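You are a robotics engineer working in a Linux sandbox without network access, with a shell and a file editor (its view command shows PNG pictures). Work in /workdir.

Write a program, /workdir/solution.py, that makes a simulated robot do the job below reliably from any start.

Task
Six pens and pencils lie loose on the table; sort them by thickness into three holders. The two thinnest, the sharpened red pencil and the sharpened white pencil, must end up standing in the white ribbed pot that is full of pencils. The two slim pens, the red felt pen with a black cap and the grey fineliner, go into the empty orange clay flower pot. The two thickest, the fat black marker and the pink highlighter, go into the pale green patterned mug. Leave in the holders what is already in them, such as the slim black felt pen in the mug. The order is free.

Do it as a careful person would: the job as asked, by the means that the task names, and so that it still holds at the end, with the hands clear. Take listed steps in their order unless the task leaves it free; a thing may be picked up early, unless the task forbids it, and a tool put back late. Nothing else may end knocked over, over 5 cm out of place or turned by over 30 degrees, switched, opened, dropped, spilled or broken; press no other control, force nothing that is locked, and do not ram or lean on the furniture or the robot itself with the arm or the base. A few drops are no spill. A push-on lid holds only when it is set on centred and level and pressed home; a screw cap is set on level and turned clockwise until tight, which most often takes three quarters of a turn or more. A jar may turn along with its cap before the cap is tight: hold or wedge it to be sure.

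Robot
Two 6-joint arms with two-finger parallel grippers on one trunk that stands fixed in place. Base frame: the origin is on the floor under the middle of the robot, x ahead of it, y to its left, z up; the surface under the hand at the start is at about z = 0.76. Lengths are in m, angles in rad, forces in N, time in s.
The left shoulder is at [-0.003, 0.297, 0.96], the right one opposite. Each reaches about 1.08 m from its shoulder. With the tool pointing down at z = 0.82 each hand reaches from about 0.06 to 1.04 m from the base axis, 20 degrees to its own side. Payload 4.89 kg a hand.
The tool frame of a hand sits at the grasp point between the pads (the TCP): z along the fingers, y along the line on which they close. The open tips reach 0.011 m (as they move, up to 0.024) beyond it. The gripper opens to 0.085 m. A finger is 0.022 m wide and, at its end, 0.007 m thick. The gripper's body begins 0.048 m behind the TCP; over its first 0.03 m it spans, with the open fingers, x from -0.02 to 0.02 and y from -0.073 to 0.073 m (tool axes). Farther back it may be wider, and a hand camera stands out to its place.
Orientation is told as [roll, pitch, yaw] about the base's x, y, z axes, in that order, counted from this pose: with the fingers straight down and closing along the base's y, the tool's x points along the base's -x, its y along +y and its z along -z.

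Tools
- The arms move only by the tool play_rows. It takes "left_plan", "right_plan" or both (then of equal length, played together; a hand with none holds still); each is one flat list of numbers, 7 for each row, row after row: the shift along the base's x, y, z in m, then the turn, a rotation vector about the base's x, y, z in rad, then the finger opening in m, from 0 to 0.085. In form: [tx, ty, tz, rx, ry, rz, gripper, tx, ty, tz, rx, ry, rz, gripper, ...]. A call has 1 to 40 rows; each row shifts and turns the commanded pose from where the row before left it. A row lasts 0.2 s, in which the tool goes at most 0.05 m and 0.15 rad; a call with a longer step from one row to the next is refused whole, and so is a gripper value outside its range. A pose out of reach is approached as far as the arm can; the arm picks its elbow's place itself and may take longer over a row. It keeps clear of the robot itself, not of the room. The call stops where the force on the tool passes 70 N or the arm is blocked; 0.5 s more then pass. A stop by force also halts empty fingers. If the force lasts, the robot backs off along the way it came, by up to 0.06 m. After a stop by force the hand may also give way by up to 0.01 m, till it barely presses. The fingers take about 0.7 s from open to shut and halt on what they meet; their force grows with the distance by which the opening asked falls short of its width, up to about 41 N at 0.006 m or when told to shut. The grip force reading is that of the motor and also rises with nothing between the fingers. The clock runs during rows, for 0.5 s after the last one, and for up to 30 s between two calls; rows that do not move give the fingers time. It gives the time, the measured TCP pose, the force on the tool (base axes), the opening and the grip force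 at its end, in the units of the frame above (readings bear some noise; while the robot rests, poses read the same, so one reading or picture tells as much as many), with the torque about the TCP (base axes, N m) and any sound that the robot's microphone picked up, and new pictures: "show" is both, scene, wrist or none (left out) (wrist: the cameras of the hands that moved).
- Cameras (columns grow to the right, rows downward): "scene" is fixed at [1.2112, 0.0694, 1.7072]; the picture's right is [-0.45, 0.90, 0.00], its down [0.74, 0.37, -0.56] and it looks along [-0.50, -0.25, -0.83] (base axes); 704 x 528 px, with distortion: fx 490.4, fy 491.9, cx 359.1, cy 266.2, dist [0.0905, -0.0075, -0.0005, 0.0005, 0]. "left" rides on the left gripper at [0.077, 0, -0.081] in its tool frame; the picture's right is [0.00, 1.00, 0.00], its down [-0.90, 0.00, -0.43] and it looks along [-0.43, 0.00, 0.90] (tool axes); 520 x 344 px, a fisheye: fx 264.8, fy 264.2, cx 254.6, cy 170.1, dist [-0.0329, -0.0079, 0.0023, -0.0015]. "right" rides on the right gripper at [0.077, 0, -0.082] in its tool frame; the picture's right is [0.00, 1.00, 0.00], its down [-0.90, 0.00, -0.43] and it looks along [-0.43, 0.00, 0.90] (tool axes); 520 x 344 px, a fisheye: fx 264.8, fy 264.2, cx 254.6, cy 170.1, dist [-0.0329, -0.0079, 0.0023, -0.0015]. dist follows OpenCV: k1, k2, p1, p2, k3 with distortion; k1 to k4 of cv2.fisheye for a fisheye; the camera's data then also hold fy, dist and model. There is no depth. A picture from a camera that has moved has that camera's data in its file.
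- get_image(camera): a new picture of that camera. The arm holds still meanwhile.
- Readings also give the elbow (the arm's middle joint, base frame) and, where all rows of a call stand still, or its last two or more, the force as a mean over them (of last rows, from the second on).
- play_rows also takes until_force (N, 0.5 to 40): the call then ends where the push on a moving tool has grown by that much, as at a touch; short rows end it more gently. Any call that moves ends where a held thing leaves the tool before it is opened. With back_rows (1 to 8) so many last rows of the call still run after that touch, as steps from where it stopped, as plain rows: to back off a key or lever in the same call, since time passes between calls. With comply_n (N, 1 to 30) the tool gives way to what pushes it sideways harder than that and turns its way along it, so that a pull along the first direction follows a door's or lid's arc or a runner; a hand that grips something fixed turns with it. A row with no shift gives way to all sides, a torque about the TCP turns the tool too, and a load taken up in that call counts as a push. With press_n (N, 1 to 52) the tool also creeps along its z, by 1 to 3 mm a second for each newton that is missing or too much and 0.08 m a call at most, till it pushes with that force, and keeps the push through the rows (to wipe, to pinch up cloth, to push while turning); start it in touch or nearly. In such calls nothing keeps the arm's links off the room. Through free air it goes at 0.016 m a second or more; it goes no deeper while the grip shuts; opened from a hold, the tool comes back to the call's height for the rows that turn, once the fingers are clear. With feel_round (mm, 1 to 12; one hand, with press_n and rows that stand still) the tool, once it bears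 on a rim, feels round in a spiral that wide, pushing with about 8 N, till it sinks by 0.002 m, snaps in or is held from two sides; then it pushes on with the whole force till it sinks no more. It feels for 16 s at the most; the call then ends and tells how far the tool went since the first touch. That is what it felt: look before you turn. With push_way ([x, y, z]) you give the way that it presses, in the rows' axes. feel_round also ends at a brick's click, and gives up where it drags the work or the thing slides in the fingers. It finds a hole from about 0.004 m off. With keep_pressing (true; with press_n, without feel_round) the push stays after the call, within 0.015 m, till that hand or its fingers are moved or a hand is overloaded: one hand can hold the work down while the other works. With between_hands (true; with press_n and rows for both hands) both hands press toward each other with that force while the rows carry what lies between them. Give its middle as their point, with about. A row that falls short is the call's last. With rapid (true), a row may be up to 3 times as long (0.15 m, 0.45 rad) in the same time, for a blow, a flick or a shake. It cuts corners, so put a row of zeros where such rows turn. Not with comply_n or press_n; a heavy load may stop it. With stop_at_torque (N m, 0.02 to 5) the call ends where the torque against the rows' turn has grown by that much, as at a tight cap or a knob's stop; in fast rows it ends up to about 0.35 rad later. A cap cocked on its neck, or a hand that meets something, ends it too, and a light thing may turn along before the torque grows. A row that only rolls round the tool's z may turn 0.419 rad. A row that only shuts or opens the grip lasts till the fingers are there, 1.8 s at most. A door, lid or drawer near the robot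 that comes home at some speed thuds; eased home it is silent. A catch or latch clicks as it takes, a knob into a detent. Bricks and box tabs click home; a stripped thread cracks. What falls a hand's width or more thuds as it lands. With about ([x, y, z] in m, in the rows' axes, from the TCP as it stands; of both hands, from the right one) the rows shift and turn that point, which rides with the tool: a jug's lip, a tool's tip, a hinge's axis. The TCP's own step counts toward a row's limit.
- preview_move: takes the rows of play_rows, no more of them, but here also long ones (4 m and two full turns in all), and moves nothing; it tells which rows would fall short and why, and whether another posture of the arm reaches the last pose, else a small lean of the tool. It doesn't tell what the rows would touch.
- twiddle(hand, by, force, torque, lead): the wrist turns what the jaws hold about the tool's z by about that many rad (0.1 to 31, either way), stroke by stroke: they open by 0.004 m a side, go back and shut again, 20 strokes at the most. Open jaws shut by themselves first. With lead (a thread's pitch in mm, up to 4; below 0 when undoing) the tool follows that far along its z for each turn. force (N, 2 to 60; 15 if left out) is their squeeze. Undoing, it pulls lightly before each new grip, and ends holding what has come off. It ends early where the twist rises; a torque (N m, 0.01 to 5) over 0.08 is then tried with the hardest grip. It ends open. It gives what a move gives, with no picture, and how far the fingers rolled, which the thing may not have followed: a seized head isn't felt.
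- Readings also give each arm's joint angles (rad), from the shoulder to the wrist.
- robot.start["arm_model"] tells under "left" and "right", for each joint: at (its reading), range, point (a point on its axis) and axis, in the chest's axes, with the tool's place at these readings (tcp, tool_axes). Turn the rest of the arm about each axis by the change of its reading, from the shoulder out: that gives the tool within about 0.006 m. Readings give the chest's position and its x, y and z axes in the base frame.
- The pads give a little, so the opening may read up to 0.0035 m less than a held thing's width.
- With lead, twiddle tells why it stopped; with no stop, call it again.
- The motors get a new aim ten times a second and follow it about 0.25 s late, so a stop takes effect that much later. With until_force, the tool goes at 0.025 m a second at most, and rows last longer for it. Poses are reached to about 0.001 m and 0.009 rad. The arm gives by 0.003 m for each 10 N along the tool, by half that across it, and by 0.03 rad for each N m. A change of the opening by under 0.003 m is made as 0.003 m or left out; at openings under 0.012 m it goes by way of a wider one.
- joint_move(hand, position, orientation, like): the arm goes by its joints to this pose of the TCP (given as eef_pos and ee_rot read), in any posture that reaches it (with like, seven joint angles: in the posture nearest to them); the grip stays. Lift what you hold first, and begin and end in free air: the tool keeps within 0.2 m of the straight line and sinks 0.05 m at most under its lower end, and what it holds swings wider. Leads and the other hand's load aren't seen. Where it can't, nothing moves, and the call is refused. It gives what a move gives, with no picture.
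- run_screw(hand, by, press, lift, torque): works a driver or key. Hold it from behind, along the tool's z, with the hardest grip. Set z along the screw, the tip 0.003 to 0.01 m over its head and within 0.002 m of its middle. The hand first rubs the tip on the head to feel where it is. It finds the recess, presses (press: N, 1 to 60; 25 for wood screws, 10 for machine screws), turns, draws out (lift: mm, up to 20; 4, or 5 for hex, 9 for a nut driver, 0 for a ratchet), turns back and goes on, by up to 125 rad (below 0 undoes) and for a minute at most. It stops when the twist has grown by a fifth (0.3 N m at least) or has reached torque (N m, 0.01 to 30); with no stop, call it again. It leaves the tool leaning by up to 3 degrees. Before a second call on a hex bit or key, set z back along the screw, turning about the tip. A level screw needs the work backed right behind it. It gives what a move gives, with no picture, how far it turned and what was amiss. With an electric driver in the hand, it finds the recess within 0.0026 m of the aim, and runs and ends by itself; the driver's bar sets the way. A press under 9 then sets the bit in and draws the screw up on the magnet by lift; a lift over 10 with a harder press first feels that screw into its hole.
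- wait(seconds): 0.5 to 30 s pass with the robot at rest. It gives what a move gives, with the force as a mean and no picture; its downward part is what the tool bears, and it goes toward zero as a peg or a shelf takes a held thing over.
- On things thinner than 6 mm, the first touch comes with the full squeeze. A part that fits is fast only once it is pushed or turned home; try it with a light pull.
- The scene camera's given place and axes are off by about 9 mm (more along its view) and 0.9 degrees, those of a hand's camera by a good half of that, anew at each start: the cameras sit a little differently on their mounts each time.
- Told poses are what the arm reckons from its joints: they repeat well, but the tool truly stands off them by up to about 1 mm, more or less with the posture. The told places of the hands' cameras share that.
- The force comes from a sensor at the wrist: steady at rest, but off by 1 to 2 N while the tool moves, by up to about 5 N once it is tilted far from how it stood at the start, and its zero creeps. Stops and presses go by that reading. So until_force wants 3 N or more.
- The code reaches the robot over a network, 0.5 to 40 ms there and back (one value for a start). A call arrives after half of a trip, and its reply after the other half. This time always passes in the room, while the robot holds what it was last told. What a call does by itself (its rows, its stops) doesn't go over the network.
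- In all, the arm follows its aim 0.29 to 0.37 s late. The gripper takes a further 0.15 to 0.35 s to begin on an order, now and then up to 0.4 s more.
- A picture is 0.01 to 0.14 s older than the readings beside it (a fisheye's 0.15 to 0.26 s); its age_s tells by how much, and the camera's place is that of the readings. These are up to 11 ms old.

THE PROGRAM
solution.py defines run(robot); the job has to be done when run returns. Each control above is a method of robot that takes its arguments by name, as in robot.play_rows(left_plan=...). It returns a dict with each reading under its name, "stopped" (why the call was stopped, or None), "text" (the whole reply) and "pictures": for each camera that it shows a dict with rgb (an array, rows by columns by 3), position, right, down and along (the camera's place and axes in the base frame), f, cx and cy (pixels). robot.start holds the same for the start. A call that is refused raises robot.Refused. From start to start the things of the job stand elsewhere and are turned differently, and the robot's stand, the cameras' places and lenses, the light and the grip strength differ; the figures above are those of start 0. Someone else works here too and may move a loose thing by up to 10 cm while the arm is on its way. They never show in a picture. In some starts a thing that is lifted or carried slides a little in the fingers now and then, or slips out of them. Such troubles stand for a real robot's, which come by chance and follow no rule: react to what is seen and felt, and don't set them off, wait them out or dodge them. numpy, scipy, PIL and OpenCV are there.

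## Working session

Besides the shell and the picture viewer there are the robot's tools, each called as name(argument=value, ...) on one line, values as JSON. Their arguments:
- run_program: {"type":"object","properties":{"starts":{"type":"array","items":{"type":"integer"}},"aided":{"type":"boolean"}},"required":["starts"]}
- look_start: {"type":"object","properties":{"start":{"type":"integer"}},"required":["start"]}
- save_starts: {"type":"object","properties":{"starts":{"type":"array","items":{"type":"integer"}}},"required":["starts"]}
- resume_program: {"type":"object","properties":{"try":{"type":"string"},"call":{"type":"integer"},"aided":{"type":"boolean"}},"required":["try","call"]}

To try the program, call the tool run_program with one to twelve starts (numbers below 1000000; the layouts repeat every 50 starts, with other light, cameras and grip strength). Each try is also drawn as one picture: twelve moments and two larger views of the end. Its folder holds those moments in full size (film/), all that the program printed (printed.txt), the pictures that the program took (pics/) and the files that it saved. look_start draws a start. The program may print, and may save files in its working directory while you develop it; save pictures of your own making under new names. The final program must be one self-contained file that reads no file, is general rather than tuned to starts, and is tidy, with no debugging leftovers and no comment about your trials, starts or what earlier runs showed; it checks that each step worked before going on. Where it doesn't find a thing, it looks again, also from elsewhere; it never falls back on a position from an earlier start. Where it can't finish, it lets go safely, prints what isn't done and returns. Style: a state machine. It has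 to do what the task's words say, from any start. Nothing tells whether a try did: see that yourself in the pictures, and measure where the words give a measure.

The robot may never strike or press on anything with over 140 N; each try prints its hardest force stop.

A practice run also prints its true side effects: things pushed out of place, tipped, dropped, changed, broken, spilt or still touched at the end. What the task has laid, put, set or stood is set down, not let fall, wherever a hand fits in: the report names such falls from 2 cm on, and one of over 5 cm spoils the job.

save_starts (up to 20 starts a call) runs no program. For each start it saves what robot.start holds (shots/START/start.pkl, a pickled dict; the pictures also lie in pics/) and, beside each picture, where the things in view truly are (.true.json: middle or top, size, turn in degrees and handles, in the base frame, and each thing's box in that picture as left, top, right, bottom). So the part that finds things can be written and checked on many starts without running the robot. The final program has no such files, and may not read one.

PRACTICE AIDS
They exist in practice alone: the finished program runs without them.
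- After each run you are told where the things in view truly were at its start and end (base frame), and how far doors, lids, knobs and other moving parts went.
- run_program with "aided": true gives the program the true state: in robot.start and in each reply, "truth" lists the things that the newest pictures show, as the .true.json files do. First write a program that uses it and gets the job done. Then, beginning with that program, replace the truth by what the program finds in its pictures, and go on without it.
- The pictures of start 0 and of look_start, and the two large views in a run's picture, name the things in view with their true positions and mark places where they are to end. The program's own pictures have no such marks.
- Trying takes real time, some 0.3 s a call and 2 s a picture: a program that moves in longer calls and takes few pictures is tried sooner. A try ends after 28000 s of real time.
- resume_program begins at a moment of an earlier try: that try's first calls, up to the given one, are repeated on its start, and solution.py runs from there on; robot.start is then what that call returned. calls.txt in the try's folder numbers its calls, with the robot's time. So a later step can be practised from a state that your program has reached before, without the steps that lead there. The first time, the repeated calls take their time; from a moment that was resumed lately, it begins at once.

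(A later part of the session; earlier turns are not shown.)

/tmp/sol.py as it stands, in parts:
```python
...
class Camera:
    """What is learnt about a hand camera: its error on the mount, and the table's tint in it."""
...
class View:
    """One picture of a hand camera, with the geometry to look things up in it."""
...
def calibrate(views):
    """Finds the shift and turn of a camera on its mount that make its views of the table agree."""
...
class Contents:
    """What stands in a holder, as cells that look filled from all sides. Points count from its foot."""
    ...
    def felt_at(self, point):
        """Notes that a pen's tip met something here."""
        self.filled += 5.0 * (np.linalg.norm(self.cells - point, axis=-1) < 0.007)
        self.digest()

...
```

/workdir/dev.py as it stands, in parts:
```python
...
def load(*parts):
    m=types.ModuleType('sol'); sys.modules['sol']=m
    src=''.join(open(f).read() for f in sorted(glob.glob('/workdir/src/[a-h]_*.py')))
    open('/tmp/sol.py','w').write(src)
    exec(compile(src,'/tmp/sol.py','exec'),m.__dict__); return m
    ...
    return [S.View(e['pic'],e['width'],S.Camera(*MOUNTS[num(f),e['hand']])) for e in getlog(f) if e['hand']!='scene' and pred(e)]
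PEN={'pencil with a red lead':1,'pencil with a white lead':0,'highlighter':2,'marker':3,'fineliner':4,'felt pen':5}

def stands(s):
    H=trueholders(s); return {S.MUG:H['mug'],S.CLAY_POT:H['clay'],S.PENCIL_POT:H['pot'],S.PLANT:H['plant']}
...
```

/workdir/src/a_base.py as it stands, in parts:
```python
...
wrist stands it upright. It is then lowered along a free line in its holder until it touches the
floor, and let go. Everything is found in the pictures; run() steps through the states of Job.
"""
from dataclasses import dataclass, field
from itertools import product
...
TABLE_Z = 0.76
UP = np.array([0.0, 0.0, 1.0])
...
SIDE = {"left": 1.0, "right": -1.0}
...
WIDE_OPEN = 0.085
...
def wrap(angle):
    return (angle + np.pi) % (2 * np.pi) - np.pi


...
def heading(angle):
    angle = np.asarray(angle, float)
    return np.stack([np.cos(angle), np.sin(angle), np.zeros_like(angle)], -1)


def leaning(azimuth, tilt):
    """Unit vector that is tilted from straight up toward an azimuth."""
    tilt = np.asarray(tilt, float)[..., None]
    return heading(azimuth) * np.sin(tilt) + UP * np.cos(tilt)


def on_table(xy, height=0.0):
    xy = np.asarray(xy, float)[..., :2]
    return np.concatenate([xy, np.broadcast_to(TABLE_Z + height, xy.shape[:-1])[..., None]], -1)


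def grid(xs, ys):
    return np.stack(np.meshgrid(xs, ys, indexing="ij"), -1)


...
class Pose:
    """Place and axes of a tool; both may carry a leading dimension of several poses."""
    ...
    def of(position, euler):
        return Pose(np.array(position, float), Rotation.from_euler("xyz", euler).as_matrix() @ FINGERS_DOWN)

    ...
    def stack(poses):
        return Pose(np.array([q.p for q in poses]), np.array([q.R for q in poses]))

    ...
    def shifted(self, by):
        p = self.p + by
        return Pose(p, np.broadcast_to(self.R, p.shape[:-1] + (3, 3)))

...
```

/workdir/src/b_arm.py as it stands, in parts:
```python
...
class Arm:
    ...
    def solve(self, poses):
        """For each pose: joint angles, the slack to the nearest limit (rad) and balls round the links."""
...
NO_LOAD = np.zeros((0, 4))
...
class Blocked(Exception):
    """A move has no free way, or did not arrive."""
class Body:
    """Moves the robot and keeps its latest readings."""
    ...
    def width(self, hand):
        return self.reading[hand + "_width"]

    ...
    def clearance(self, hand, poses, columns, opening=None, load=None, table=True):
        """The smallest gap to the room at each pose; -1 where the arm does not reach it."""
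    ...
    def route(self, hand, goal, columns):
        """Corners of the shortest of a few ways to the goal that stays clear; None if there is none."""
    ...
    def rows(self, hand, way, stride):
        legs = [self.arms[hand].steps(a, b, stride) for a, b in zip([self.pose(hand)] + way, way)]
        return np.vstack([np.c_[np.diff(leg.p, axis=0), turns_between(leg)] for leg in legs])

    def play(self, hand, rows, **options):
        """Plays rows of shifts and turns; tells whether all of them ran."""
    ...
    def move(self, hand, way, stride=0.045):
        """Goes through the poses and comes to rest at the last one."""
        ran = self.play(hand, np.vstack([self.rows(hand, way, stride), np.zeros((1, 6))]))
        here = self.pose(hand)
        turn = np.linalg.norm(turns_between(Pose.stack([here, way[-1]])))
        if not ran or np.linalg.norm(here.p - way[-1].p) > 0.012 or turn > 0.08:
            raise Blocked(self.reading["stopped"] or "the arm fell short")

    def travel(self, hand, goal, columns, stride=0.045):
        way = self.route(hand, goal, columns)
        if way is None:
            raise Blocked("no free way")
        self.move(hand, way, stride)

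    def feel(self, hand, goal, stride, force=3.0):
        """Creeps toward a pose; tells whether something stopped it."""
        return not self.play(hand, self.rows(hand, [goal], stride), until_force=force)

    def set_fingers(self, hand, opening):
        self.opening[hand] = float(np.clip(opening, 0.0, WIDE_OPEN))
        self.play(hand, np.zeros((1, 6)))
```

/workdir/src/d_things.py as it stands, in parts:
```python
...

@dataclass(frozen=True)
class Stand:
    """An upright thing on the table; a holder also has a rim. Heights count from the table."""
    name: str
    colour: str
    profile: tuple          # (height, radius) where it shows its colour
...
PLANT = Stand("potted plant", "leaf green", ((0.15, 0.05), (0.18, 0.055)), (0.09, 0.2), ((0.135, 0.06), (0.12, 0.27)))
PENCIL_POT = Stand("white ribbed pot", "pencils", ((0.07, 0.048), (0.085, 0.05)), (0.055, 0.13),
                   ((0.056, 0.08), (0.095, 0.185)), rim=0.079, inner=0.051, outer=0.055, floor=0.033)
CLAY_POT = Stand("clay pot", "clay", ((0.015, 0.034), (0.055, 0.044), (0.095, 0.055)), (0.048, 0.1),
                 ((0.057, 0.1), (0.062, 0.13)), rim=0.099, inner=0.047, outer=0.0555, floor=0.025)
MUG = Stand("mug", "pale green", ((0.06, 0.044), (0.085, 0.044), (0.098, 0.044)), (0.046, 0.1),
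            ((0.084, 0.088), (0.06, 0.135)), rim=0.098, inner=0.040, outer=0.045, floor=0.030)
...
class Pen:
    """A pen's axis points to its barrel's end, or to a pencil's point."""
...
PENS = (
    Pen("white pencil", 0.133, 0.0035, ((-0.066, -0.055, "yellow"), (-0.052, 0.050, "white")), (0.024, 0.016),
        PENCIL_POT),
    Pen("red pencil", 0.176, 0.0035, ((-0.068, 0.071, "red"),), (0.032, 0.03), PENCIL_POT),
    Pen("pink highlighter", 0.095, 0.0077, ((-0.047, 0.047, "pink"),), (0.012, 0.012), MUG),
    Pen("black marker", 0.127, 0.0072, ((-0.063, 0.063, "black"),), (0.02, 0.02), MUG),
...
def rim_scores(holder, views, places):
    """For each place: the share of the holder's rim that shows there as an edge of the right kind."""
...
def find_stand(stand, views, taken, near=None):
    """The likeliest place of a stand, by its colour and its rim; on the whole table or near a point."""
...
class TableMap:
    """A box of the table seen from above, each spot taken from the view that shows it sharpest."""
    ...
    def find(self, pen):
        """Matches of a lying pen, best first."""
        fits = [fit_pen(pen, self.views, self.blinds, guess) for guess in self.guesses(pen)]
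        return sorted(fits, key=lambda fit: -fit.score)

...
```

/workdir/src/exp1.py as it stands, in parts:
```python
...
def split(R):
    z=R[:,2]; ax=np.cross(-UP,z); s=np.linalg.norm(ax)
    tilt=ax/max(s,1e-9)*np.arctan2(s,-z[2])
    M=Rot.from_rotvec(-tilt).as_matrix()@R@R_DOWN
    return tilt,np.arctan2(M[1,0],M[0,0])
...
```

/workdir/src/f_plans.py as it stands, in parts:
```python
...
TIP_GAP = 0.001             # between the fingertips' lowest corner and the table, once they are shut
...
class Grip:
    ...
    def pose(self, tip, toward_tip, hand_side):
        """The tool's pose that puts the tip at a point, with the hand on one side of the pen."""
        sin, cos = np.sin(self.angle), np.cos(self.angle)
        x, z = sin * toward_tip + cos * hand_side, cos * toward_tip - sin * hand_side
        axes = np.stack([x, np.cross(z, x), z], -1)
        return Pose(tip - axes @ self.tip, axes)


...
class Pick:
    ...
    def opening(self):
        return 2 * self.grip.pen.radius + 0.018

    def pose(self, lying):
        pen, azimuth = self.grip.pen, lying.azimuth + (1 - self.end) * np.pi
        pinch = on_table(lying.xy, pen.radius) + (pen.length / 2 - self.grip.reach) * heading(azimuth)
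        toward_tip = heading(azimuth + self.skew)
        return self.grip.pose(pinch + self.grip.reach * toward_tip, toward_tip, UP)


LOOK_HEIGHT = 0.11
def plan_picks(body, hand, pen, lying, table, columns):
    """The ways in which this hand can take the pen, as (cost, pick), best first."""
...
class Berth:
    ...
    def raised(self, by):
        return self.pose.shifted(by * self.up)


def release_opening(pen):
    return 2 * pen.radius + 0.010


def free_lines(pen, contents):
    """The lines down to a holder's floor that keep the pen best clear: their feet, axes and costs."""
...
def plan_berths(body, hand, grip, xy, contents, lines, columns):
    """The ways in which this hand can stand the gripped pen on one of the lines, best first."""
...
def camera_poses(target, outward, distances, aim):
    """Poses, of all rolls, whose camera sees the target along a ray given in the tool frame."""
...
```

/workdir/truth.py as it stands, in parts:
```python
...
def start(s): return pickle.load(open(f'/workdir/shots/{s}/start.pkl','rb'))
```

```bash
cd /workdir; df -h . | tail -1; du -sh runs; head -12 runs/005_start0/calls.txt | cut -c1-200; python - <<'EOF'
s=open('/workdir/src/b_arm.py').read()
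a=s.index("    def feel(self"); b=s.index("    def set_fingers")
s=s[:a]+'''    def feel(self, hand, target, way, past):
        """Creeps along a direction to a pose, and a little past it, until the tool meets something.

        Gives how far short of the pose it was stopped, or None if it met nothing.
        """
        near, end = target.shifted(-0.006 * way), target.shifted(past * way)
        rows = np.vstack([self.rows(hand, [near], 0.005), turnless(np.diff(np.linspace(
            near.p, end.p, int((past + 0.006) / 0.0015) + 1), axis=0))])
        if self.play(hand, rows, until_force=3.0):
            return None
        return (target.p - self.pose(hand).p) @ way

'''+s[b:]
s=s.replace('''        rows = np.vstack([self.rows(hand, [near], 0.005), turnless(np.diff(np.linspace(
            near.p, end.p, int((past + 0.006) / 0.0015) + 1), axis=0))])
        if self.play(hand, rows, until_force=3.0):
''','''        rows = np.vstack([self.rows(hand, [self.pose(hand), near], 0.005), self.rows(hand, [near, end], 0.0015)])
        if self.play(hand, rows, until_force=3.0):
''')
s=s.replace('''for a, b in zip([self.pose(hand)] + way, way)]
        return np.vstack([np.c_''','''for a, b in zip(way, way[1:])]
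        return np.vstack([np.c_''').replace("np.vstack([self.rows(hand, way, stride), np.zeros((1, 6))])","np.vstack([self.rows(hand, [self.pose(hand)] + way, stride), np.zeros((1, 6))])")
open('/workdir/src/b_arm.py','w').write(s)
s=open('/workdir/src/d_things.py').read()
a=s.index('    Pen("white pencil"'); b=s.index('    Pen("pink high'); c=s.index(')\n\n\n@dataclass\nclass Lying')
s=s[:a]+s[b:c]+s[a:b]+s[c:]
open('/workdir/src/d_things.py','w').write(s)
s=open('/workdir/dev.py').read()
s=s.replace("PEN={'pencil with a red lead':1,'pencil with a white lead':0,'highlighter':2,'marker':3,'fineliner':4,'felt pen':5}","PEN={'pencil with a red lead':5,'pencil with a white lead':4,'highlighter':0,'marker':1,'fineliner':2,'felt pen':3}")
open('/workdir/dev.py','w').write(s)
s=open('/workdir/src/f_plans.py').read()
s=s.replace("2 * pen.radius + 0.010","2 * pen.radius + 0.008")
open('/workdir/src/f_plans.py','w').write(s)
s=open('/workdir/src/a_base.py').read()
s=s.replace("from dataclasses","from collections import Counter\nfrom dataclasses")
open('/workdir/src/a_base.py','w').write(s)
EOF
cat > src/g_job.py <<'EOF'
# ---------------------------------------------------------------------------------- the job

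# Hand poses from which the table is surveyed: x, y, pitch and yaw (degrees), all at one height.
SURVEY_HEIGHT = 1.08
SURVEY = {"left": [(0.70, 0.20, 0, 20), (0.70, 0.48, 0, -20), (0.42, 0.22, 18, 0), (0.40, 0.52, 18, 0)],
          "right": [(0.72, -0.45, 0, 20), (0.74, -0.18, 0, -20), (0.42, -0.10, 18, 0), (0.40, -0.42, 18, 0)]}
MAX_TRIES = 4
LIKELY, CERTAIN = 0.35, 0.7


def parking(hand):
    return Pose.of([0.35, 0.6 * SIDE[hand], 1.1], [0.0, 0.0, 0.0])


class Job:
    """The state machine: each state is a method that does one step, checks it and returns the next."""

    def __init__(self, robot):
        self.robot, self.body = robot, Body(robot)
        self.cameras = {}
        self.stands, self.contents = {}, {}
        self.lying, self.maps = {}, {}
        self.placed, self.tries = set(), Counter()
        self.hand = self.pen = self.pick = self.grip = self.berth = None

    def run(self):
        state = self.survey
        while state is not None:
            state = self.step(state)

    def step(self, state):
        try:
            return state()
        except (Blocked, self.robot.Refused) as trouble:
            print(f"{state.__name__}: {trouble}")
            return self.recover

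    # ------------------------------------------------------------------------------ helpers

    def columns(self, but=None):
        return [(*xy, radius, TABLE_Z + height) for stand, xy in self.stands.items() if stand is not but
                for radius, height in stand.outline]

    def blinds(self):
        return [(*xy, stand.body[0], TABLE_Z + stand.body[1]) for stand, xy in self.stands.items()]

    def view(self, picture, hand):
        return View(picture, self.body.width(hand), self.cameras.get(hand, Camera()), self.body.load[hand])

    def look(self):
        return self.view(self.robot.get_image(camera=self.hand)["pictures"][self.hand], self.hand)

    def go(self, pose):
        self.body.travel(self.hand, pose, self.columns())

    def shift(self, by, stride=0.03):
        self.body.move(self.hand, [self.body.pose(self.hand).shifted(by)], stride)

    def use(self, hand):
        """Makes this the working hand; the one that worked so far goes out of the way."""
        if self.hand not in (None, hand):
            self.go(parking(self.hand))
        self.hand = hand

    def holds_pen(self):
        return self.body.opening[self.hand] == 0 and abs(self.body.width(self.hand) - 2 * self.pen.radius) < 0.003

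    def take_up(self, grip):
        self.grip = grip
        self.body.load[self.hand] = NO_LOAD if grip is None else grip.balls

    def views_round(self, holder):
        """Close views down into a holder, from several sides."""
        xy, arm = self.stands[holder], self.body.arms[self.hand]
        home = np.arctan2(*(arm.base[:2] - xy)[::-1])
        sides = grid(home + np.radians(np.arange(0, 360, 30.0)), np.radians([5.0, 13.0, 20.0, 28.0])).reshape(-1, 2)
        aim = [-0.22, 0.0 if self.grip is None else 0.35, 1.0]
        poses, outward, distances = camera_poses(on_table(xy, 0.07), leaning(*sides.T), (0.25, 0.29, 0.34), aim)
        cramped = np.where(self.body.clearance(self.hand, poses, self.columns()) > 0.025, 0.0, np.inf)
        angles, views = arm.solve(poses)[0], []
        wanted = [(0, 20), (90, 18), (0, 3), (180, 18), (270, 18)] if holder is PENCIL_POT else \
            [(0, 20), (120, 16), (240, 16)]
        for azimuth, tilt in np.radians(wanted):
            motion = np.abs(angles - arm.solve(Pose.stack([self.body.pose(self.hand)]))[0]).sum(1)
            cost = cramped + np.linalg.norm(outward - leaning(home + azimuth, tilt), axis=1) + distances + 0.02 * motion
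            for i in np.argsort(cost)[:6]:
                way = self.body.route(self.hand, poses[i], self.columns()) if cost[i] < np.inf else None
                if way is not None:
                    self.body.move(self.hand, way)
                    views.append(self.look())
                    break
        return views

    def examine(self, holder):
        """Measures where a holder stands and what is in it; gives the views, or None if it is not there."""
        for _ in range(2):
            views = self.views_round(holder)
            expected = self.stands[holder]
            xy = find_stand(holder, views, self.stands, expected)
            if xy is None or rim_scores(holder, views, xy[None])[0] < 0.3:
                return None
            self.stands[holder] = xy
            if np.linalg.norm(xy - expected) < 0.025:
                self.contents[holder] = Contents(holder, xy, views)
                return views
        return None

    def find_near(self, views, xy):
        """Looks for the current pen round a point and notes where it lies; tells whether it is there."""
        table = TableMap(views, self.blinds(), xy - 0.22, xy + 0.22)
        matches = table.find(self.pen)
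        if not matches or matches[0].score < CERTAIN:
            return False
        self.lying[self.pen], self.maps[self.pen] = matches[0], table
        return True

    def still_near(self, before):
        """Whether the current pen lies about where it did; one that looks alike both ways keeps its heading."""
        now = self.lying[self.pen]
        if len(self.pen.bands) == 1 and np.cos(now.azimuth - before.azimuth) < 0:
            now.azimuth += np.pi
        return np.linalg.norm(now.xy - before.xy) < 0.012 and abs(wrap(now.azimuth - before.azimuth)) < 0.08

    # ------------------------------------------------------------------------------ states

    def survey(self):
        views = []
        for hand in sorted(SIDE, key=lambda h: h != (self.hand or "left")):
            self.use(hand)
            own = [] if hand in self.cameras else [View(self.robot.start["pictures"][hand], WIDE_OPEN, Camera())]
            for x, y, pitch, yaw in SURVEY[hand]:
                self.go(Pose.of([x, y, SURVEY_HEIGHT], np.radians([0, pitch, yaw])))
                own.append(self.look())
            if hand not in self.cameras:
                self.cameras[hand] = calibrate(own)
                own = [View(view.picture, view.opening, self.cameras[hand]) for view in own]
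            views += own
        self.stands, self.contents = {}, {}
        for stand in (PLANT, CLAY_POT, PENCIL_POT, MUG):
            xy = find_stand(stand, views, self.stands)
            if xy is not None:
                self.stands[stand] = xy
        table, self.lying = TableMap(views, self.blinds()), {}
        for pen in PENS:
            matches = table.find(pen)
            if matches and matches[0].score > (CERTAIN if pen in self.placed else LIKELY):
                self.lying[pen], self.maps[pen] = matches[0], table
        self.placed -= set(self.lying)
        return self.choose

    def choose(self):
        left = [pen for pen in PENS if pen not in self.placed and self.tries[pen] < MAX_TRIES]
        if not left:
            return self.finish
        self.pen = left[0]
        self.tries[self.pen] += 1
        if self.pen not in self.lying or self.pen.holder not in self.stands:
            return self.survey
        self.use("left" if self.stands[self.pen.holder][1] > 0.05 else "right")
        if self.pen.holder not in self.contents and self.examine(self.pen.holder) is None:
            return self.survey
        return self.plan

    def plan(self):
        pen, holder = self.pen, self.pen.holder
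        lines, berths, best = free_lines(pen, self.contents[holder]), {}, (np.inf, None)
        for cost, pick in plan_picks(self.body, self.hand, pen, self.lying[pen], self.maps[pen], self.columns()):
            if cost + lines[2][0] > best[0]:
                break
            if pick.grip not in berths:
                berths[pick.grip] = plan_berths(self.body, self.hand, pick.grip, self.stands[holder],
                                                self.contents[holder], lines, self.columns(but=holder))
            if berths[pick.grip] and cost + berths[pick.grip][0].cost < best[0]:
                best = (cost + berths[pick.grip][0].cost, pick)
        self.pick = best[1]
        if self.pick is None:
            raise Blocked(f"no way to take the {pen.name} to the {holder.name}")
        return self.approach

    def approach(self):
        self.body.opening[self.hand] = self.pick.opening
        before = self.lying[self.pen]
        self.go(self.pick.pose(before).shifted(LOOK_HEIGHT * UP))
        if not self.find_near([self.look()], before.xy):
            return self.survey
        if not self.still_near(before):
            return self.plan
        before = self.lying[self.pen]
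        self.body.move(self.hand, [self.pick.pose(before).shifted(0.025 * UP)], 0.03)
        if not (self.find_near([self.look()], before.xy) and self.still_near(before)):
            self.shift(LOOK_HEIGHT * UP)
            return self.plan
        return self.pinch

    def pinch(self):
        grasp = self.pick.pose(self.lying[self.pen])
        self.body.move(self.hand, [grasp.shifted(0.02 * UP)])
        short = self.body.feel(self.hand, grasp, -UP, 0.004)
        if short is None or short > 0.004:
            raise Blocked("the fingers did not find the table beside the pen")
        self.shift((TIP_GAP + 0.0007) * UP)
        self.body.set_fingers(self.hand, 0.0)
        if not self.holds_pen():
            raise Blocked(f"the fingers missed the {self.pen.name}")
        self.take_up(self.pick.grip)
        self.look()
        self.shift(0.06 * UP, 0.02)
        if not self.holds_pen():
            raise Blocked(f"the {self.pen.name} did not come along")
        self.look()
        del self.lying[self.pen]
        return self.carry

    def carry(self):
        holder = self.pen.holder
        lines = free_lines(self.pen, self.contents[holder])
        for berth in plan_berths(self.body, self.hand, self.grip, self.stands[holder], self.contents[holder], lines,
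                                 self.columns(but=holder)):
            way = self.body.route(self.hand, berth.raised(berth.depth), self.columns())
            if way is not None:
                self.berth = berth
                self.body.move(self.hand, way, 0.035)
                return self.aim
        raise Blocked(f"no way into the {holder.name}")

    def aim(self):
        self.look()
        return self.lower

    def lower(self):
        holder, berth = self.pen.holder, self.berth
        short = self.body.feel(self.hand, berth.pose, -berth.up, 0.012)
        if not self.holds_pen():
            raise Blocked(f"the {self.pen.name} left the fingers")
        self.look()
        if short is not None and short < 0.015:
            return self.release
        if short is not None:
            tip = self.body.pose(self.hand).carry(self.grip.tip[None])[0]
            self.contents[holder].felt_at(tip - on_table(self.stands[holder]))
        self.body.move(self.hand, [berth.raised(berth.depth)], 0.015)
        raise Blocked("the pen did not reach the holder's floor")

    def release(self):
        self.body.set_fingers(self.hand, release_opening(self.pen))
        self.take_up(None)
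        self.body.move(self.hand, [self.berth.raised(0.04)], 0.008)
        self.body.move(self.hand, [self.berth.raised(self.berth.depth)], 0.03)
        return self.confirm

    def confirm(self):
        del self.contents[self.pen.holder]
        views = self.examine(self.pen.holder)
        if views is None:
            return self.survey
        if not self.find_near(views, self.stands[self.pen.holder]):
            self.placed.add(self.pen)
        return self.choose

    def recover(self):
        if self.pen is not None and self.holds_pen():
            self.tries[self.pen] += 1
            if self.tries[self.pen] <= MAX_TRIES:
                return self.carry
            return self.finish
        self.take_up(None)
        self.body.set_fingers(self.hand, max(self.body.width(self.hand), 0.03))
        self.shift(0.1 * UP)
        return self.survey

    def finish(self):
        self.go(parking(self.hand))
        for pen in PENS:
            if pen not in self.placed:
                print(f"Not done: the {pen.name} is not in the {pen.holder.name}.")
        return None


def run(robot):
    Job(robot).run()
EOF
cat > src/z_dev.py <<'EOF'


# ======================================================================== development only
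import pickle as _pickle, time as _time, traceback as _tb
_TRUE = {"pink highlighter": "highlighter", "black marker": "marker", "grey fineliner": "fineliner",
         "red felt pen": "felt pen", "white pencil": "pencil with a white lead", "red pencil": "pencil with a red lead"}
class _Spy:
    def __init__(self, robot):
        self._r, self.start, self.Refused, self.n, self.calls, self.state = robot, robot.start, robot.Refused, 0, [], ''
    def __getattr__(self, name):
        f = getattr(self._r, name)
        def call(**k):
            self.n += 1
            r = f(**k)
            self.calls.append(dict(n=self.n, name=name, state=self.state, stopped=r.get('stopped'), truth=r.get('truth'),
                                   reading={a: b for a, b in r.items() if a.startswith(('left_', 'right_', 'clock'))},
                                   text=r['text'] if name != 'get_image' and ('sound' in r['text'] or 'thud' in r['text'] or r.get('stopped')) else None))
            return r
        return call
class _Dev(Job):
    def __init__(self, robot):
        Job.__init__(self, robot); self.log = []; self.lines = []; self.count = 0
    def say(self, text, loud=False):
        self.lines.append(f"[{self.robot.n}|{self.body.reading['clock']:.0f}s] {text}")
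        if loud: print(self.lines[-1])
    def look(self):
        v = Job.look(self); P = self.body.pose(self.hand)
        self.log.append(dict(n=self.robot.n, state=self.robot.state, hand=self.hand, pen=self.pen and self.pen.name,
            pic={k: x for k, x in v.picture.items() if k != 'rgb'}, width=v.opening, load=v.load, pose=(P.p, P.R),
            grip=self.grip and (self.grip.angle, self.grip.reach), stands={k.name: x for k, x in self.stands.items()},
            berth=self.berth and (self.berth.pose.p, self.berth.pose.R, self.berth.up), truth=self.robot.calls[-1]['truth']))
        return v
    def step(self, state):
        self.robot.state = state.__name__; t = _time.process_time(); self.count += 1
        if self.count > 200: print('DEV: too many states'); return None
        nxt = Job.step(self, state); extra = ''
        if state.__name__ == 'plan' and self.pick: extra = f"a{np.degrees(self.pick.grip.angle):.0f} end{self.pick.end} skew{self.pick.skew}"
        if state.__name__ == 'survey': extra = ' '.join(f"{p.name.split()[-1]}:{l.score:.2f}" for p, l in self.lying.items()) + ' ' + str({k.name: np.round(x, 3).tolist() for k, x in self.stands.items()})
        if state.__name__ == 'carry' and self.berth: extra = f"cost {self.berth.cost:.2f} up {np.round(self.berth.up, 2)}"
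        if state.__name__ == 'lower': extra = f"short {(self.body.pose(self.hand).p - self.berth.pose.p) @ self.berth.up * 1e3:.1f} F {np.round(self.body.reading[self.hand + '_contact_force'], 1)}"
        if state.__name__ in ('pinch', 'aim') and self.grip: extra = f"w {self.body.width(self.hand) * 1e3:.1f} a{np.degrees(self.grip.angle):.1f} reach {self.grip.reach * 1e3:.1f}"
        self.say(f"{state.__name__} {self.pen and self.pen.name} -> {nxt and nxt.__name__} ({_time.process_time() - t:.1f}s) {extra}")
        return nxt
def run(robot):
    spy = _Spy(robot); job = _Dev(spy)
    try:
        job.run()
    except Exception:
        print(_tb.format_exc()[-1500:])
    finally:
        open('trace.txt', 'w').write('\n'.join(job.lines) + '\n')
        _pickle.dump(dict(looks=job.log, calls=spy.calls, cams={h: (c.mount, c.tint) for h, c in job.cameras.items()}), open('dev.pkl', 'wb'))
        print('states', job.count, 'tries', [job.tries[p] for p in PENS])
EOF
cat > build.sh <<'EOF'
#!/bin/bash
cd /workdir; cat src/[a-h]_*.py > solution.py
[ "$1" = dev ] && cat src/z_dev.py >> solution.py
python -c "import ast;ast.parse(open('solution.py').read())" && wc -l solution.py
EOF
chmod +x build.sh; ./build.sh dev
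```

```text
/dev/vda        252G  1.9G   80G   3% /
331M	runs
1 3.4 s play_rows
2 5.5 s play_rows
3 5.5 s get_image
4 6.9 s play_rows
5 6.9 s get_image
6 9.3 s play_rows
7 10.2 s play_rows
8 11.7 s play_rows
9 11.8 s get_image
10 14.1 s play_rows
11 14.1 s get_image
12 15.3 s play_rows
1341 solution.py
```

run_program(starts=[0,2,4,26], aided=true)

```text
start 0: the program ran to its end; ended at 350 s after 197 calls; force stops 0; side effects: none; picture: runs/008_start0/film.png
truly, at the start (base frame, m): pencil with a red lead middle [0.452, 0.099, 0.764], turned 125.0 degrees; pencil pot top [0.899, 0.238, 0.767], turned -90.0 degrees; round wooden stand middle [0.935, -0.003, 0.787], turned -90.0 degrees; pencil with a white lead middle [0.71, 0.109, 0.763], turned -172.0 degrees; marker middle [0.464, -0.25, 0.767], turned -90.0 degrees; mug with a seedling pattern middle [0.821, -0.221, 0.809], turned -20.0 degrees; highlighter middle [0.444, -0.38, 0.768], turned -90.0 degrees; felt pen middle [0.455, 0.0, 0.765], turned -90.0 degrees; new clay pot middle [0.83, -0.497, 0.81], turned -55.0 degrees; fineliner middle [0.385, -0.12, 0.764], turned -90.0 degrees; ink pad lid middle [0.555, -0.483, 0.762], turned to 180.0 degrees (shut 0.0, open 180.0); mount board card middle [0.565, -0.36, 0.761], turned -87.0 degrees; ink pad middle [0.555, -0.557, 0.766], turned 0.0 degrees; felt pen cap middle [0.407, 0.0, 0.765], turned -90.0 degrees; highlighter cap middle [0.409, -0.38, 0.768], turned -90.0 degrees; rubber stamp middle [0.55, -0.65, 0.799], turned -90.0 degrees
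truly, at the end (base frame, m): pencil with a red lead middle [0.9, 0.275, 0.83], turned 48.0 degrees; pencil pot top [0.899, 0.238, 0.767], turned -90.0 degrees; round wooden stand middle [0.935, -0.003, 0.787], turned -90.0 degrees; pencil with a white lead middle [0.915, 0.276, 0.829], turned 64.0 degrees; marker middle [0.803, -0.236, 0.844], turned -117.0 degrees; mug with a seedling pattern middle [0.821, -0.221, 0.809], turned -20.0 degrees; highlighter middle [0.816, -0.222, 0.808], turned -121.0 degrees; felt pen middle [0.804, -0.515, 0.831], turned 135.0 degrees; new clay pot middle [0.83, -0.497, 0.81], turned -55.0 degrees; fineliner middle [0.841, -0.511, 0.824], turned -138.0 degrees; rubber mallet middle [0.37, -0.591, 0.779], turned -90.0 degrees; claw hammer middle [0.401, 0.725, 0.773], turned -90.0 degrees; rubber stamp middle [0.55, -0.65, 0.799], turned -90.0 degrees; ink pad middle [0.555, -0.557, 0.766], turned 0.0 degrees; ink pad lid middle [0.555, -0.483, 0.762], turned to 180.0 degrees (shut 0.0, open 180.0)
truly, parts that move: ink pad lid turns from 0 (shut) to 180 (open) degrees: 180 at the start, 180 to 180 on the way, 180 at the end; front right nail slides from 0 (shut) to 20 (open) mm: 0 at the start, 0 to 0 on the way, 0 at the end; front left nail slides from 0 (shut) to 20 (open) mm: 0 at the start, 0 to 0 on the way, 0 at the end
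states 57 tries [1, 1, 1, 1, 1, 1]

start 2: the program ran to its end; ended at 474 s after 270 calls; force stops 0; side effects: none; picture: runs/008_start2/film.png
truly, at the start (base frame, m): pencil with a red lead middle [0.654, 0.365, 0.764], turned 75.0 degrees; pencil pot top [0.849, 0.288, 0.767], turned -90.0 degrees; round wooden stand middle [0.885, 0.047, 0.787], turned -90.0 degrees; pencil with a white lead middle [0.418, 0.296, 0.763], turned 83.0 degrees; marker middle [0.414, -0.2, 0.767], turned -90.0 degrees; mug with a seedling pattern middle [0.94, -0.188, 0.809], turned -150.0 degrees; highlighter middle [0.394, -0.33, 0.768], turned -90.0 degrees; felt pen middle [0.405, 0.05, 0.765], turned -90.0 degrees; new clay pot middle [0.674, -0.349, 0.81], turned -81.0 degrees; fineliner middle [0.335, -0.07, 0.764], turned -90.0 degrees; pencil with a black lead middle [0.812, 0.268, 0.834], turned 9.0 degrees; pencil with a sky blue lead middle [0.82, 0.324, 0.843], turned 131.0 degrees; pencil with a dark grey lead middle [0.814, 0.277, 0.825], turned 13.0 degrees; pencil with a violet lead middle [0.827, 0.328, 0.842], turned 112.0 degrees; hb graphite pencil middle [0.825, 0.25, 0.839], turned -130.0 degrees; nine-b graphite pencil middle [0.817, 0.287, 0.825], turned -166.0 degrees
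truly, at the end (base frame, m): pencil with a red lead middle [0.852, 0.335, 0.844], turned 80.0 degrees; pencil pot top [0.849, 0.288, 0.767], turned -90.0 degrees; round wooden stand middle [0.885, 0.047, 0.787], turned -90.0 degrees; pencil with a white lead middle [0.863, 0.329, 0.83], turned -117.0 degrees; marker middle [0.414, -0.2, 0.767], turned -90.0 degrees; mug with a seedling pattern middle [0.94, -0.188, 0.809], turned -150.0 degrees; highlighter middle [0.958, -0.166, 0.809], turned -58.0 degrees; felt pen middle [0.679, -0.382, 0.832], turned -150.0 degrees; new clay pot middle [0.674, -0.349, 0.81], turned -81.0 degrees; fineliner middle [0.679, -0.324, 0.827], turned -15.0 degrees; rubber mallet middle [0.32, -0.541, 0.779], turned -90.0 degrees; claw hammer middle [0.351, 0.775, 0.773], turned -90.0 degrees; rubber stamp middle [0.5, -0.6, 0.799], turned -90.0 degrees; ink pad middle [0.505, -0.507, 0.766], turned 0.0 degrees; ink pad lid middle [0.505, -0.433, 0.762], turned to 180.0 degrees (shut 0.0, open 180.0); twig plant label middle [0.613, 0.597, 0.766], turned -158.0 degrees
truly, parts that move: ink pad lid turns from 0 (shut) to 180 (open) degrees: 180 at the start, 180 to 180 on the way, 180 at the end; front left nail slides from 0 (shut) to 20 (open) mm: 0 at the start, 0 to 0 on the way, 0 at the end; back left nail slides from 0 (shut) to 20 (open) mm: 0 at the start, 0 to 0 on the way, 0 at the end
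Not done: the black marker is not in the mug.
states 64 tries [1, 4, 1, 1, 1, 1]

start 4: the program ran to its end; ended at 443 s after 270 calls; force stops 0; side effects: none; picture: runs/008_start4/film.png
truly, at the start (base frame, m): pencil with a red lead middle [0.458, 0.218, 0.764], turned -102.0 degrees; pencil pot top [0.849, 0.288, 0.767], turned -90.0 degrees; round wooden stand middle [0.885, 0.047, 0.787], turned -90.0 degrees; pencil with a white lead middle [0.38, 0.325, 0.763], turned 95.0 degrees; marker middle [0.414, -0.2, 0.767], turned -90.0 degrees; mug with a seedling pattern middle [0.808, -0.159, 0.809], turned 23.0 degrees; highlighter middle [0.394, -0.33, 0.768], turned -90.0 degrees; felt pen middle [0.405, 0.05, 0.765], turned -90.0 degrees; new clay pot middle [0.757, -0.327, 0.81], turned 47.0 degrees; fineliner middle [0.335, -0.07, 0.764], turned -90.0 degrees; pencil with a black lead middle [0.812, 0.268, 0.834], turned 9.0 degrees; pencil with a sky blue lead middle [0.82, 0.324, 0.843], turned 131.0 degrees; pencil with a violet lead middle [0.827, 0.328, 0.842], turned 112.0 degrees; pencil with a dark grey lead middle [0.814, 0.277, 0.825], turned 13.0 degrees; hb graphite pencil middle [0.825, 0.25, 0.839], turned -130.0 degrees; pencil with a light blue lead middle [0.822, 0.307, 0.827], turned 167.0 degrees
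truly, at the end (base frame, m): pencil with a red lead middle [0.845, 0.335, 0.843], turned -92.0 degrees; pencil pot top [0.849, 0.288, 0.767], turned -90.0 degrees; round wooden stand middle [0.885, 0.047, 0.787], turned -90.0 degrees; pencil with a white lead middle [0.863, 0.329, 0.831], turned 89.0 degrees; marker middle [0.414, -0.2, 0.767], turned -90.0 degrees; mug with a seedling pattern middle [0.808, -0.159, 0.809], turned 23.0 degrees; highlighter middle [0.809, -0.151, 0.826], turned -59.0 degrees; felt pen middle [0.784, -0.337, 0.829], turned -133.0 degrees; new clay pot middle [0.757, -0.327, 0.81], turned 47.0 degrees; fineliner middle [0.735, -0.331, 0.826], turned 102.0 degrees; rubber mallet middle [0.32, -0.541, 0.779], turned -90.0 degrees; claw hammer middle [0.351, 0.775, 0.773], turned -90.0 degrees; rubber stamp middle [0.5, -0.6, 0.799], turned -90.0 degrees; ink pad middle [0.505, -0.507, 0.766], turned 0.0 degrees; ink pad lid middle [0.505, -0.433, 0.762], turned to 180.0 degrees (shut 0.0, open 180.0); twig plant label middle [0.613, 0.597, 0.766], turned -158.0 degrees
truly, parts that move: ink pad lid turns from 0 (shut) to 180 (open) degrees: 180 at the start, 180 to 180 on the way, 180 at the end; front left nail slides from 0 (shut) to 20 (open) mm: 0 at the start, 0 to 0 on the way, 0 at the end
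Not done: the black marker is not in the mug.
states 64 tries [1, 4, 1, 1, 1, 1]

start 26: the program ran to its end; ended at 428 s after 264 calls; force stops 0; side effects: none; picture: runs/008_start26/film.png
truly, at the start (base frame, m): pencil with a red lead middle [0.498, 0.416, 0.764], turned 108.0 degrees; pencil pot top [0.849, 0.288, 0.767], turned -90.0 degrees; round wooden stand middle [0.885, 0.047, 0.787], turned -90.0 degrees; pencil with a white lead middle [0.58, 0.271, 0.763], turned 22.0 degrees; marker middle [0.414, -0.2, 0.767], turned -90.0 degrees; mug with a seedling pattern middle [1.049, -0.183, 0.809], turned -100.0 degrees; highlighter middle [0.394, -0.33, 0.768], turned -90.0 degrees; felt pen middle [0.405, 0.05, 0.765], turned -90.0 degrees; new clay pot middle [0.757, -0.156, 0.81], turned 58.0 degrees; fineliner middle [0.335, -0.07, 0.764], turned -90.0 degrees; pencil with a black lead middle [0.812, 0.268, 0.834], turned 9.0 degrees; pencil with a sky blue lead middle [0.82, 0.324, 0.843], turned 131.0 degrees; pencil with a dark grey lead middle [0.814, 0.277, 0.825], turned 13.0 degrees; pencil with a violet lead middle [0.827, 0.328, 0.842], turned 112.0 degrees; hb graphite pencil middle [0.825, 0.25, 0.839], turned -130.0 degrees; front left viola flower middle [0.829, 0.051, 0.978], turned -90.0 degrees
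truly, at the end (base frame, m): pencil with a red lead middle [0.846, 0.334, 0.842], turned 84.0 degrees; pencil pot top [0.849, 0.288, 0.767], turned -90.0 degrees; round wooden stand middle [0.885, 0.047, 0.787], turned -90.0 degrees; pencil with a white lead middle [0.86, 0.329, 0.83], turned -111.0 degrees; marker middle [0.414, -0.2, 0.767], turned -90.0 degrees; mug with a seedling pattern middle [1.049, -0.183, 0.809], turned -100.0 degrees; highlighter middle [1.044, -0.156, 0.808], turned -35.0 degrees; felt pen middle [0.776, -0.177, 0.829], turned -137.0 degrees; new clay pot middle [0.757, -0.156, 0.81], turned 58.0 degrees; fineliner middle [0.749, -0.134, 0.827], turned 3.0 degrees; rubber mallet middle [0.32, -0.541, 0.779], turned -90.0 degrees; claw hammer middle [0.351, 0.775, 0.773], turned -90.0 degrees; rubber stamp middle [0.5, -0.6, 0.799], turned -90.0 degrees; ink pad middle [0.505, -0.507, 0.766], turned 0.0 degrees; ink pad lid middle [0.505, -0.433, 0.762], turned to 180.0 degrees (shut 0.0, open 180.0); twig plant label middle [0.613, 0.597, 0.766], turned -158.0 degrees
truly, parts that move: ink pad lid turns from 0 (shut) to 180 (open) degrees: 180 at the start, 180 to 180 on the way, 180 at the end; front left nail slides from 0 (shut) to 20 (open) mm: 0 at the start, 0 to 0 on the way, 0 at the end; back left nail slides from 0 (shut) to 20 (open) mm: 0 at the start, 0 to 0 on the way, 0 at the end; kitchen scale tare button slides from 0 (shut) to 2 (open) mm: -0 at the start, -0 to -0 on the way, -0 at the end; sharpener crank turns from 0 (shut) to 360 (open) degrees: 0 at the start, 0 to 0 on the way, 0 at the end
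Not done: the black marker is not in the mug.
states 58 tries [1, 4, 1, 1, 1, 1]
```

```bash
cd /workdir; cut -c1-230 runs/008_start2/trace.txt | head -48; grep -h "lower" runs/008_*/trace.txt | grep short | cut -c1-120
```

```text
[17|20s] survey None -> choose (4.2s) highlighter:0.98 marker:0.91 fineliner:1.01 pen:0.97 pencil:0.79 pencil:1.01 {'potted plant': [0.91, 0.06], 'clay pot': [0.676, -0.349], 'white ribbed pot': [0.852, 0.288], 'mug': [0.959, -0.1
[23|38s] choose pink highlighter -> plan (0.3s) 
[23|38s] plan pink highlighter -> approach (1.2s) a45 end0 skew0.14
[27|46s] approach pink highlighter -> pinch (0.1s) 
[34|54s] pinch pink highlighter -> carry (0.0s) w 15.6 a45.0 reach 83.0
[35|60s] carry pink highlighter -> aim (0.5s) cost 2.12 up [0.12 0.21 0.97]
[36|60s] aim pink highlighter -> lower (0.0s) w 15.2 a45.0 reach 83.0
[38|67s] lower pink highlighter -> release (0.0s) short 2.7 F [ 0.9 -0.9  3.4]
[41|72s] release pink highlighter -> confirm (0.0s) 
[47|84s] confirm pink highlighter -> choose (0.3s) 
[47|84s] choose black marker -> plan (0.0s) 
[47|84s] plan black marker -> approach (1.3s) a38 end0 skew0.0
[49|93s] approach black marker -> survey (0.1s) 
[66|115s] survey black marker -> choose (2.5s) marker:0.87 fineliner:1.00 pen:0.92 pencil:0.83 pencil:1.01 {'potted plant': [0.91, 0.06], 'clay pot': [0.676, -0.348], 'white ribbed pot': [0.851, 0.29], 'mug': [0.959, -0.178]}
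[73|132s] choose black marker -> plan (0.4s) 
[73|132s] plan black marker -> approach (1.4s) a38 end1 skew0.0
[75|141s] approach black marker -> survey (0.1s) 
[92|164s] survey black marker -> choose (2.5s) marker:0.85 fineliner:1.00 pen:0.94 pencil:0.76 pencil:1.01 {'potted plant': [0.91, 0.06], 'clay pot': [0.676, -0.349], 'white ribbed pot': [0.851, 0.289], 'mug': [0.96, -0.178]}
[99|181s] choose black marker -> plan (0.3s) 
[99|181s] plan black marker -> approach (1.2s) a38 end0 skew0.0
[101|190s] approach black marker -> survey (0.1s) 
[118|212s] survey black marker -> choose (2.5s) marker:0.80 fineliner:1.00 pen:0.92 pencil:0.65 pencil:0.99 {'potted plant': [0.88, 0.03], 'clay pot': [0.676, -0.349], 'white ribbed pot': [0.85, 0.289], 'mug': [0.959, -0.179]}
[125|226s] choose black marker -> plan (0.2s) 
[125|226s] plan black marker -> approach (1.1s) a38 end0 skew0.0
[127|234s] approach black marker -> survey (0.1s) 
[144|257s] survey black marker -> choose (2.4s) marker:0.89 fineliner:1.00 pen:0.92 pencil:0.84 pencil:1.01 {'potted plant': [0.91, 0.06], 'clay pot': [0.676, -0.349], 'white ribbed pot': [0.851, 0.29], 'mug': [0.959, -0.179]}
[151|267s] choose grey fineliner -> plan (0.4s) 
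[151|267s] plan grey fineliner -> approach (0.5s) a45 end0 skew0.0
[155|273s] approach grey fineliner -> pinch (0.2s) 
[162|281s] pinch grey fineliner -> carry (0.0s) w 8.4 a45.0 reach 102.0
[163|286s] carry grey fineliner -> aim (0.4s) cost 0.80 up [0.04 0.24 0.97]
[164|286s] aim grey fineliner -> lower (0.0s) w 8.4 a45.0 reach 102.0
[166|293s] lower grey fineliner -> release (0.0s) short 0.6 F [ 0.7 -1.4  2.6]
[169|298s] release grey fineliner -> confirm (0.0s) 
[175|304s] confirm grey fineliner -> choose (0.6s) 
[175|304s] choose red felt pen -> plan (0.0s) 
[175|304s] plan red felt pen -> approach (1.2s) a45 end0 skew0.0
[179|311s] approach red felt pen -> pinch (0.1s) 
[186|319s] pinch red felt pen -> carry (0.0s) w 8.8 a45.0 reach 103.0
[187|324s] carry red felt pen -> aim (0.5s) cost 2.38 up [ 0.03 -0.15  0.99]
[188|324s] aim red felt pen -> lower (0.0s) w 8.8 a45.0 reach 103.0
[190|331s] lower red felt pen -> release (0.0s) short 1.7 F [-2.3 -0.5  0.2]
[193|336s] release red felt pen -> confirm (0.0s) 
[199|342s] confirm red felt pen -> choose (0.3s) 
[210|362s] choose white pencil -> plan (0.6s) 
[210|362s] plan white pencil -> approach (0.5s) a45 end1 skew0.0
[215|374s] approach white pencil -> pinch (0.1s) 
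[222|382s] pinch white pencil -> carry (0.0s) w 6.8 a45.0 reach 117.0
[39|68s] lower pink highlighter -> release (0.0s) short -0.4 F [ 1.1 -1.5  1.3]
[63|107s] lower black marker -> release (0.0s) short -3.2 F [ 1.2 -2.1  0.3]
[93|157s] lower grey fineliner -> release (0.0s) short -4.0 F [ 1.  -1.   1.1]
[117|200s] lower red felt pen -> release (0.0s) short -1.8 F [ 0.8 -0.1  0.7]
[154|274s] lower white pencil -> release (0.0s) short -1.0 F [-1.6 -1.1  3.5]
[183|325s] lower red pencil -> release (0.0s) short -4.1 F [-2.5  0.   3.7]
[38|67s] lower pink highlighter -> release (0.0s) short 2.7 F [ 0.9 -0.9  3.4]
[166|293s] lower grey fineliner -> release (0.0s) short 0.6 F [ 0.7 -1.4  2.6]
[190|331s] lower red felt pen -> release (0.0s) short 1.7 F [-2.3 -0.5  0.2]
[227|399s] lower white pencil -> release (0.0s) short 1.1 F [0.2 0.  0.6]
[256|449s] lower red pencil -> release (0.0s) short -1.2 F [ 0.2 -0.2  0.4]
[38|65s] lower pink highlighter -> release (0.0s) short -0.1 F [ 1.5 -1.4  1.6]
[160|246s] lower grey fineliner -> release (0.0s) short -1.2 F [ 0.3 -0.1  2. ]
[184|285s] lower red felt pen -> release (0.0s) short 0.0 F [ 0.9 -2.3  0.1]
[221|353s] lower white pencil -> release (0.0s) short 1.0 F [1.7 1.5 2.1]
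[250|403s] lower red pencil -> release (0.0s) short -2.7 F [1.5 2.3 1.1]
[38|61s] lower pink highlighter -> release (0.0s) short -1.8 F [-0.5  0.9  0.9]
[167|268s] lower grey fineliner -> release (0.0s) short -0.4 F [ 0.2 -0.1  1. ]
[191|307s] lower red felt pen -> release (0.0s) short -1.5 F [ 0.  -0.2  0.8]
[227|370s] lower white pencil -> release (0.0s) short 1.9 F [2.7 2.1 2.9]
[256|419s] lower red pencil -> release (0.0s) short 0.7 F [3.4 1.9 3.2]
```

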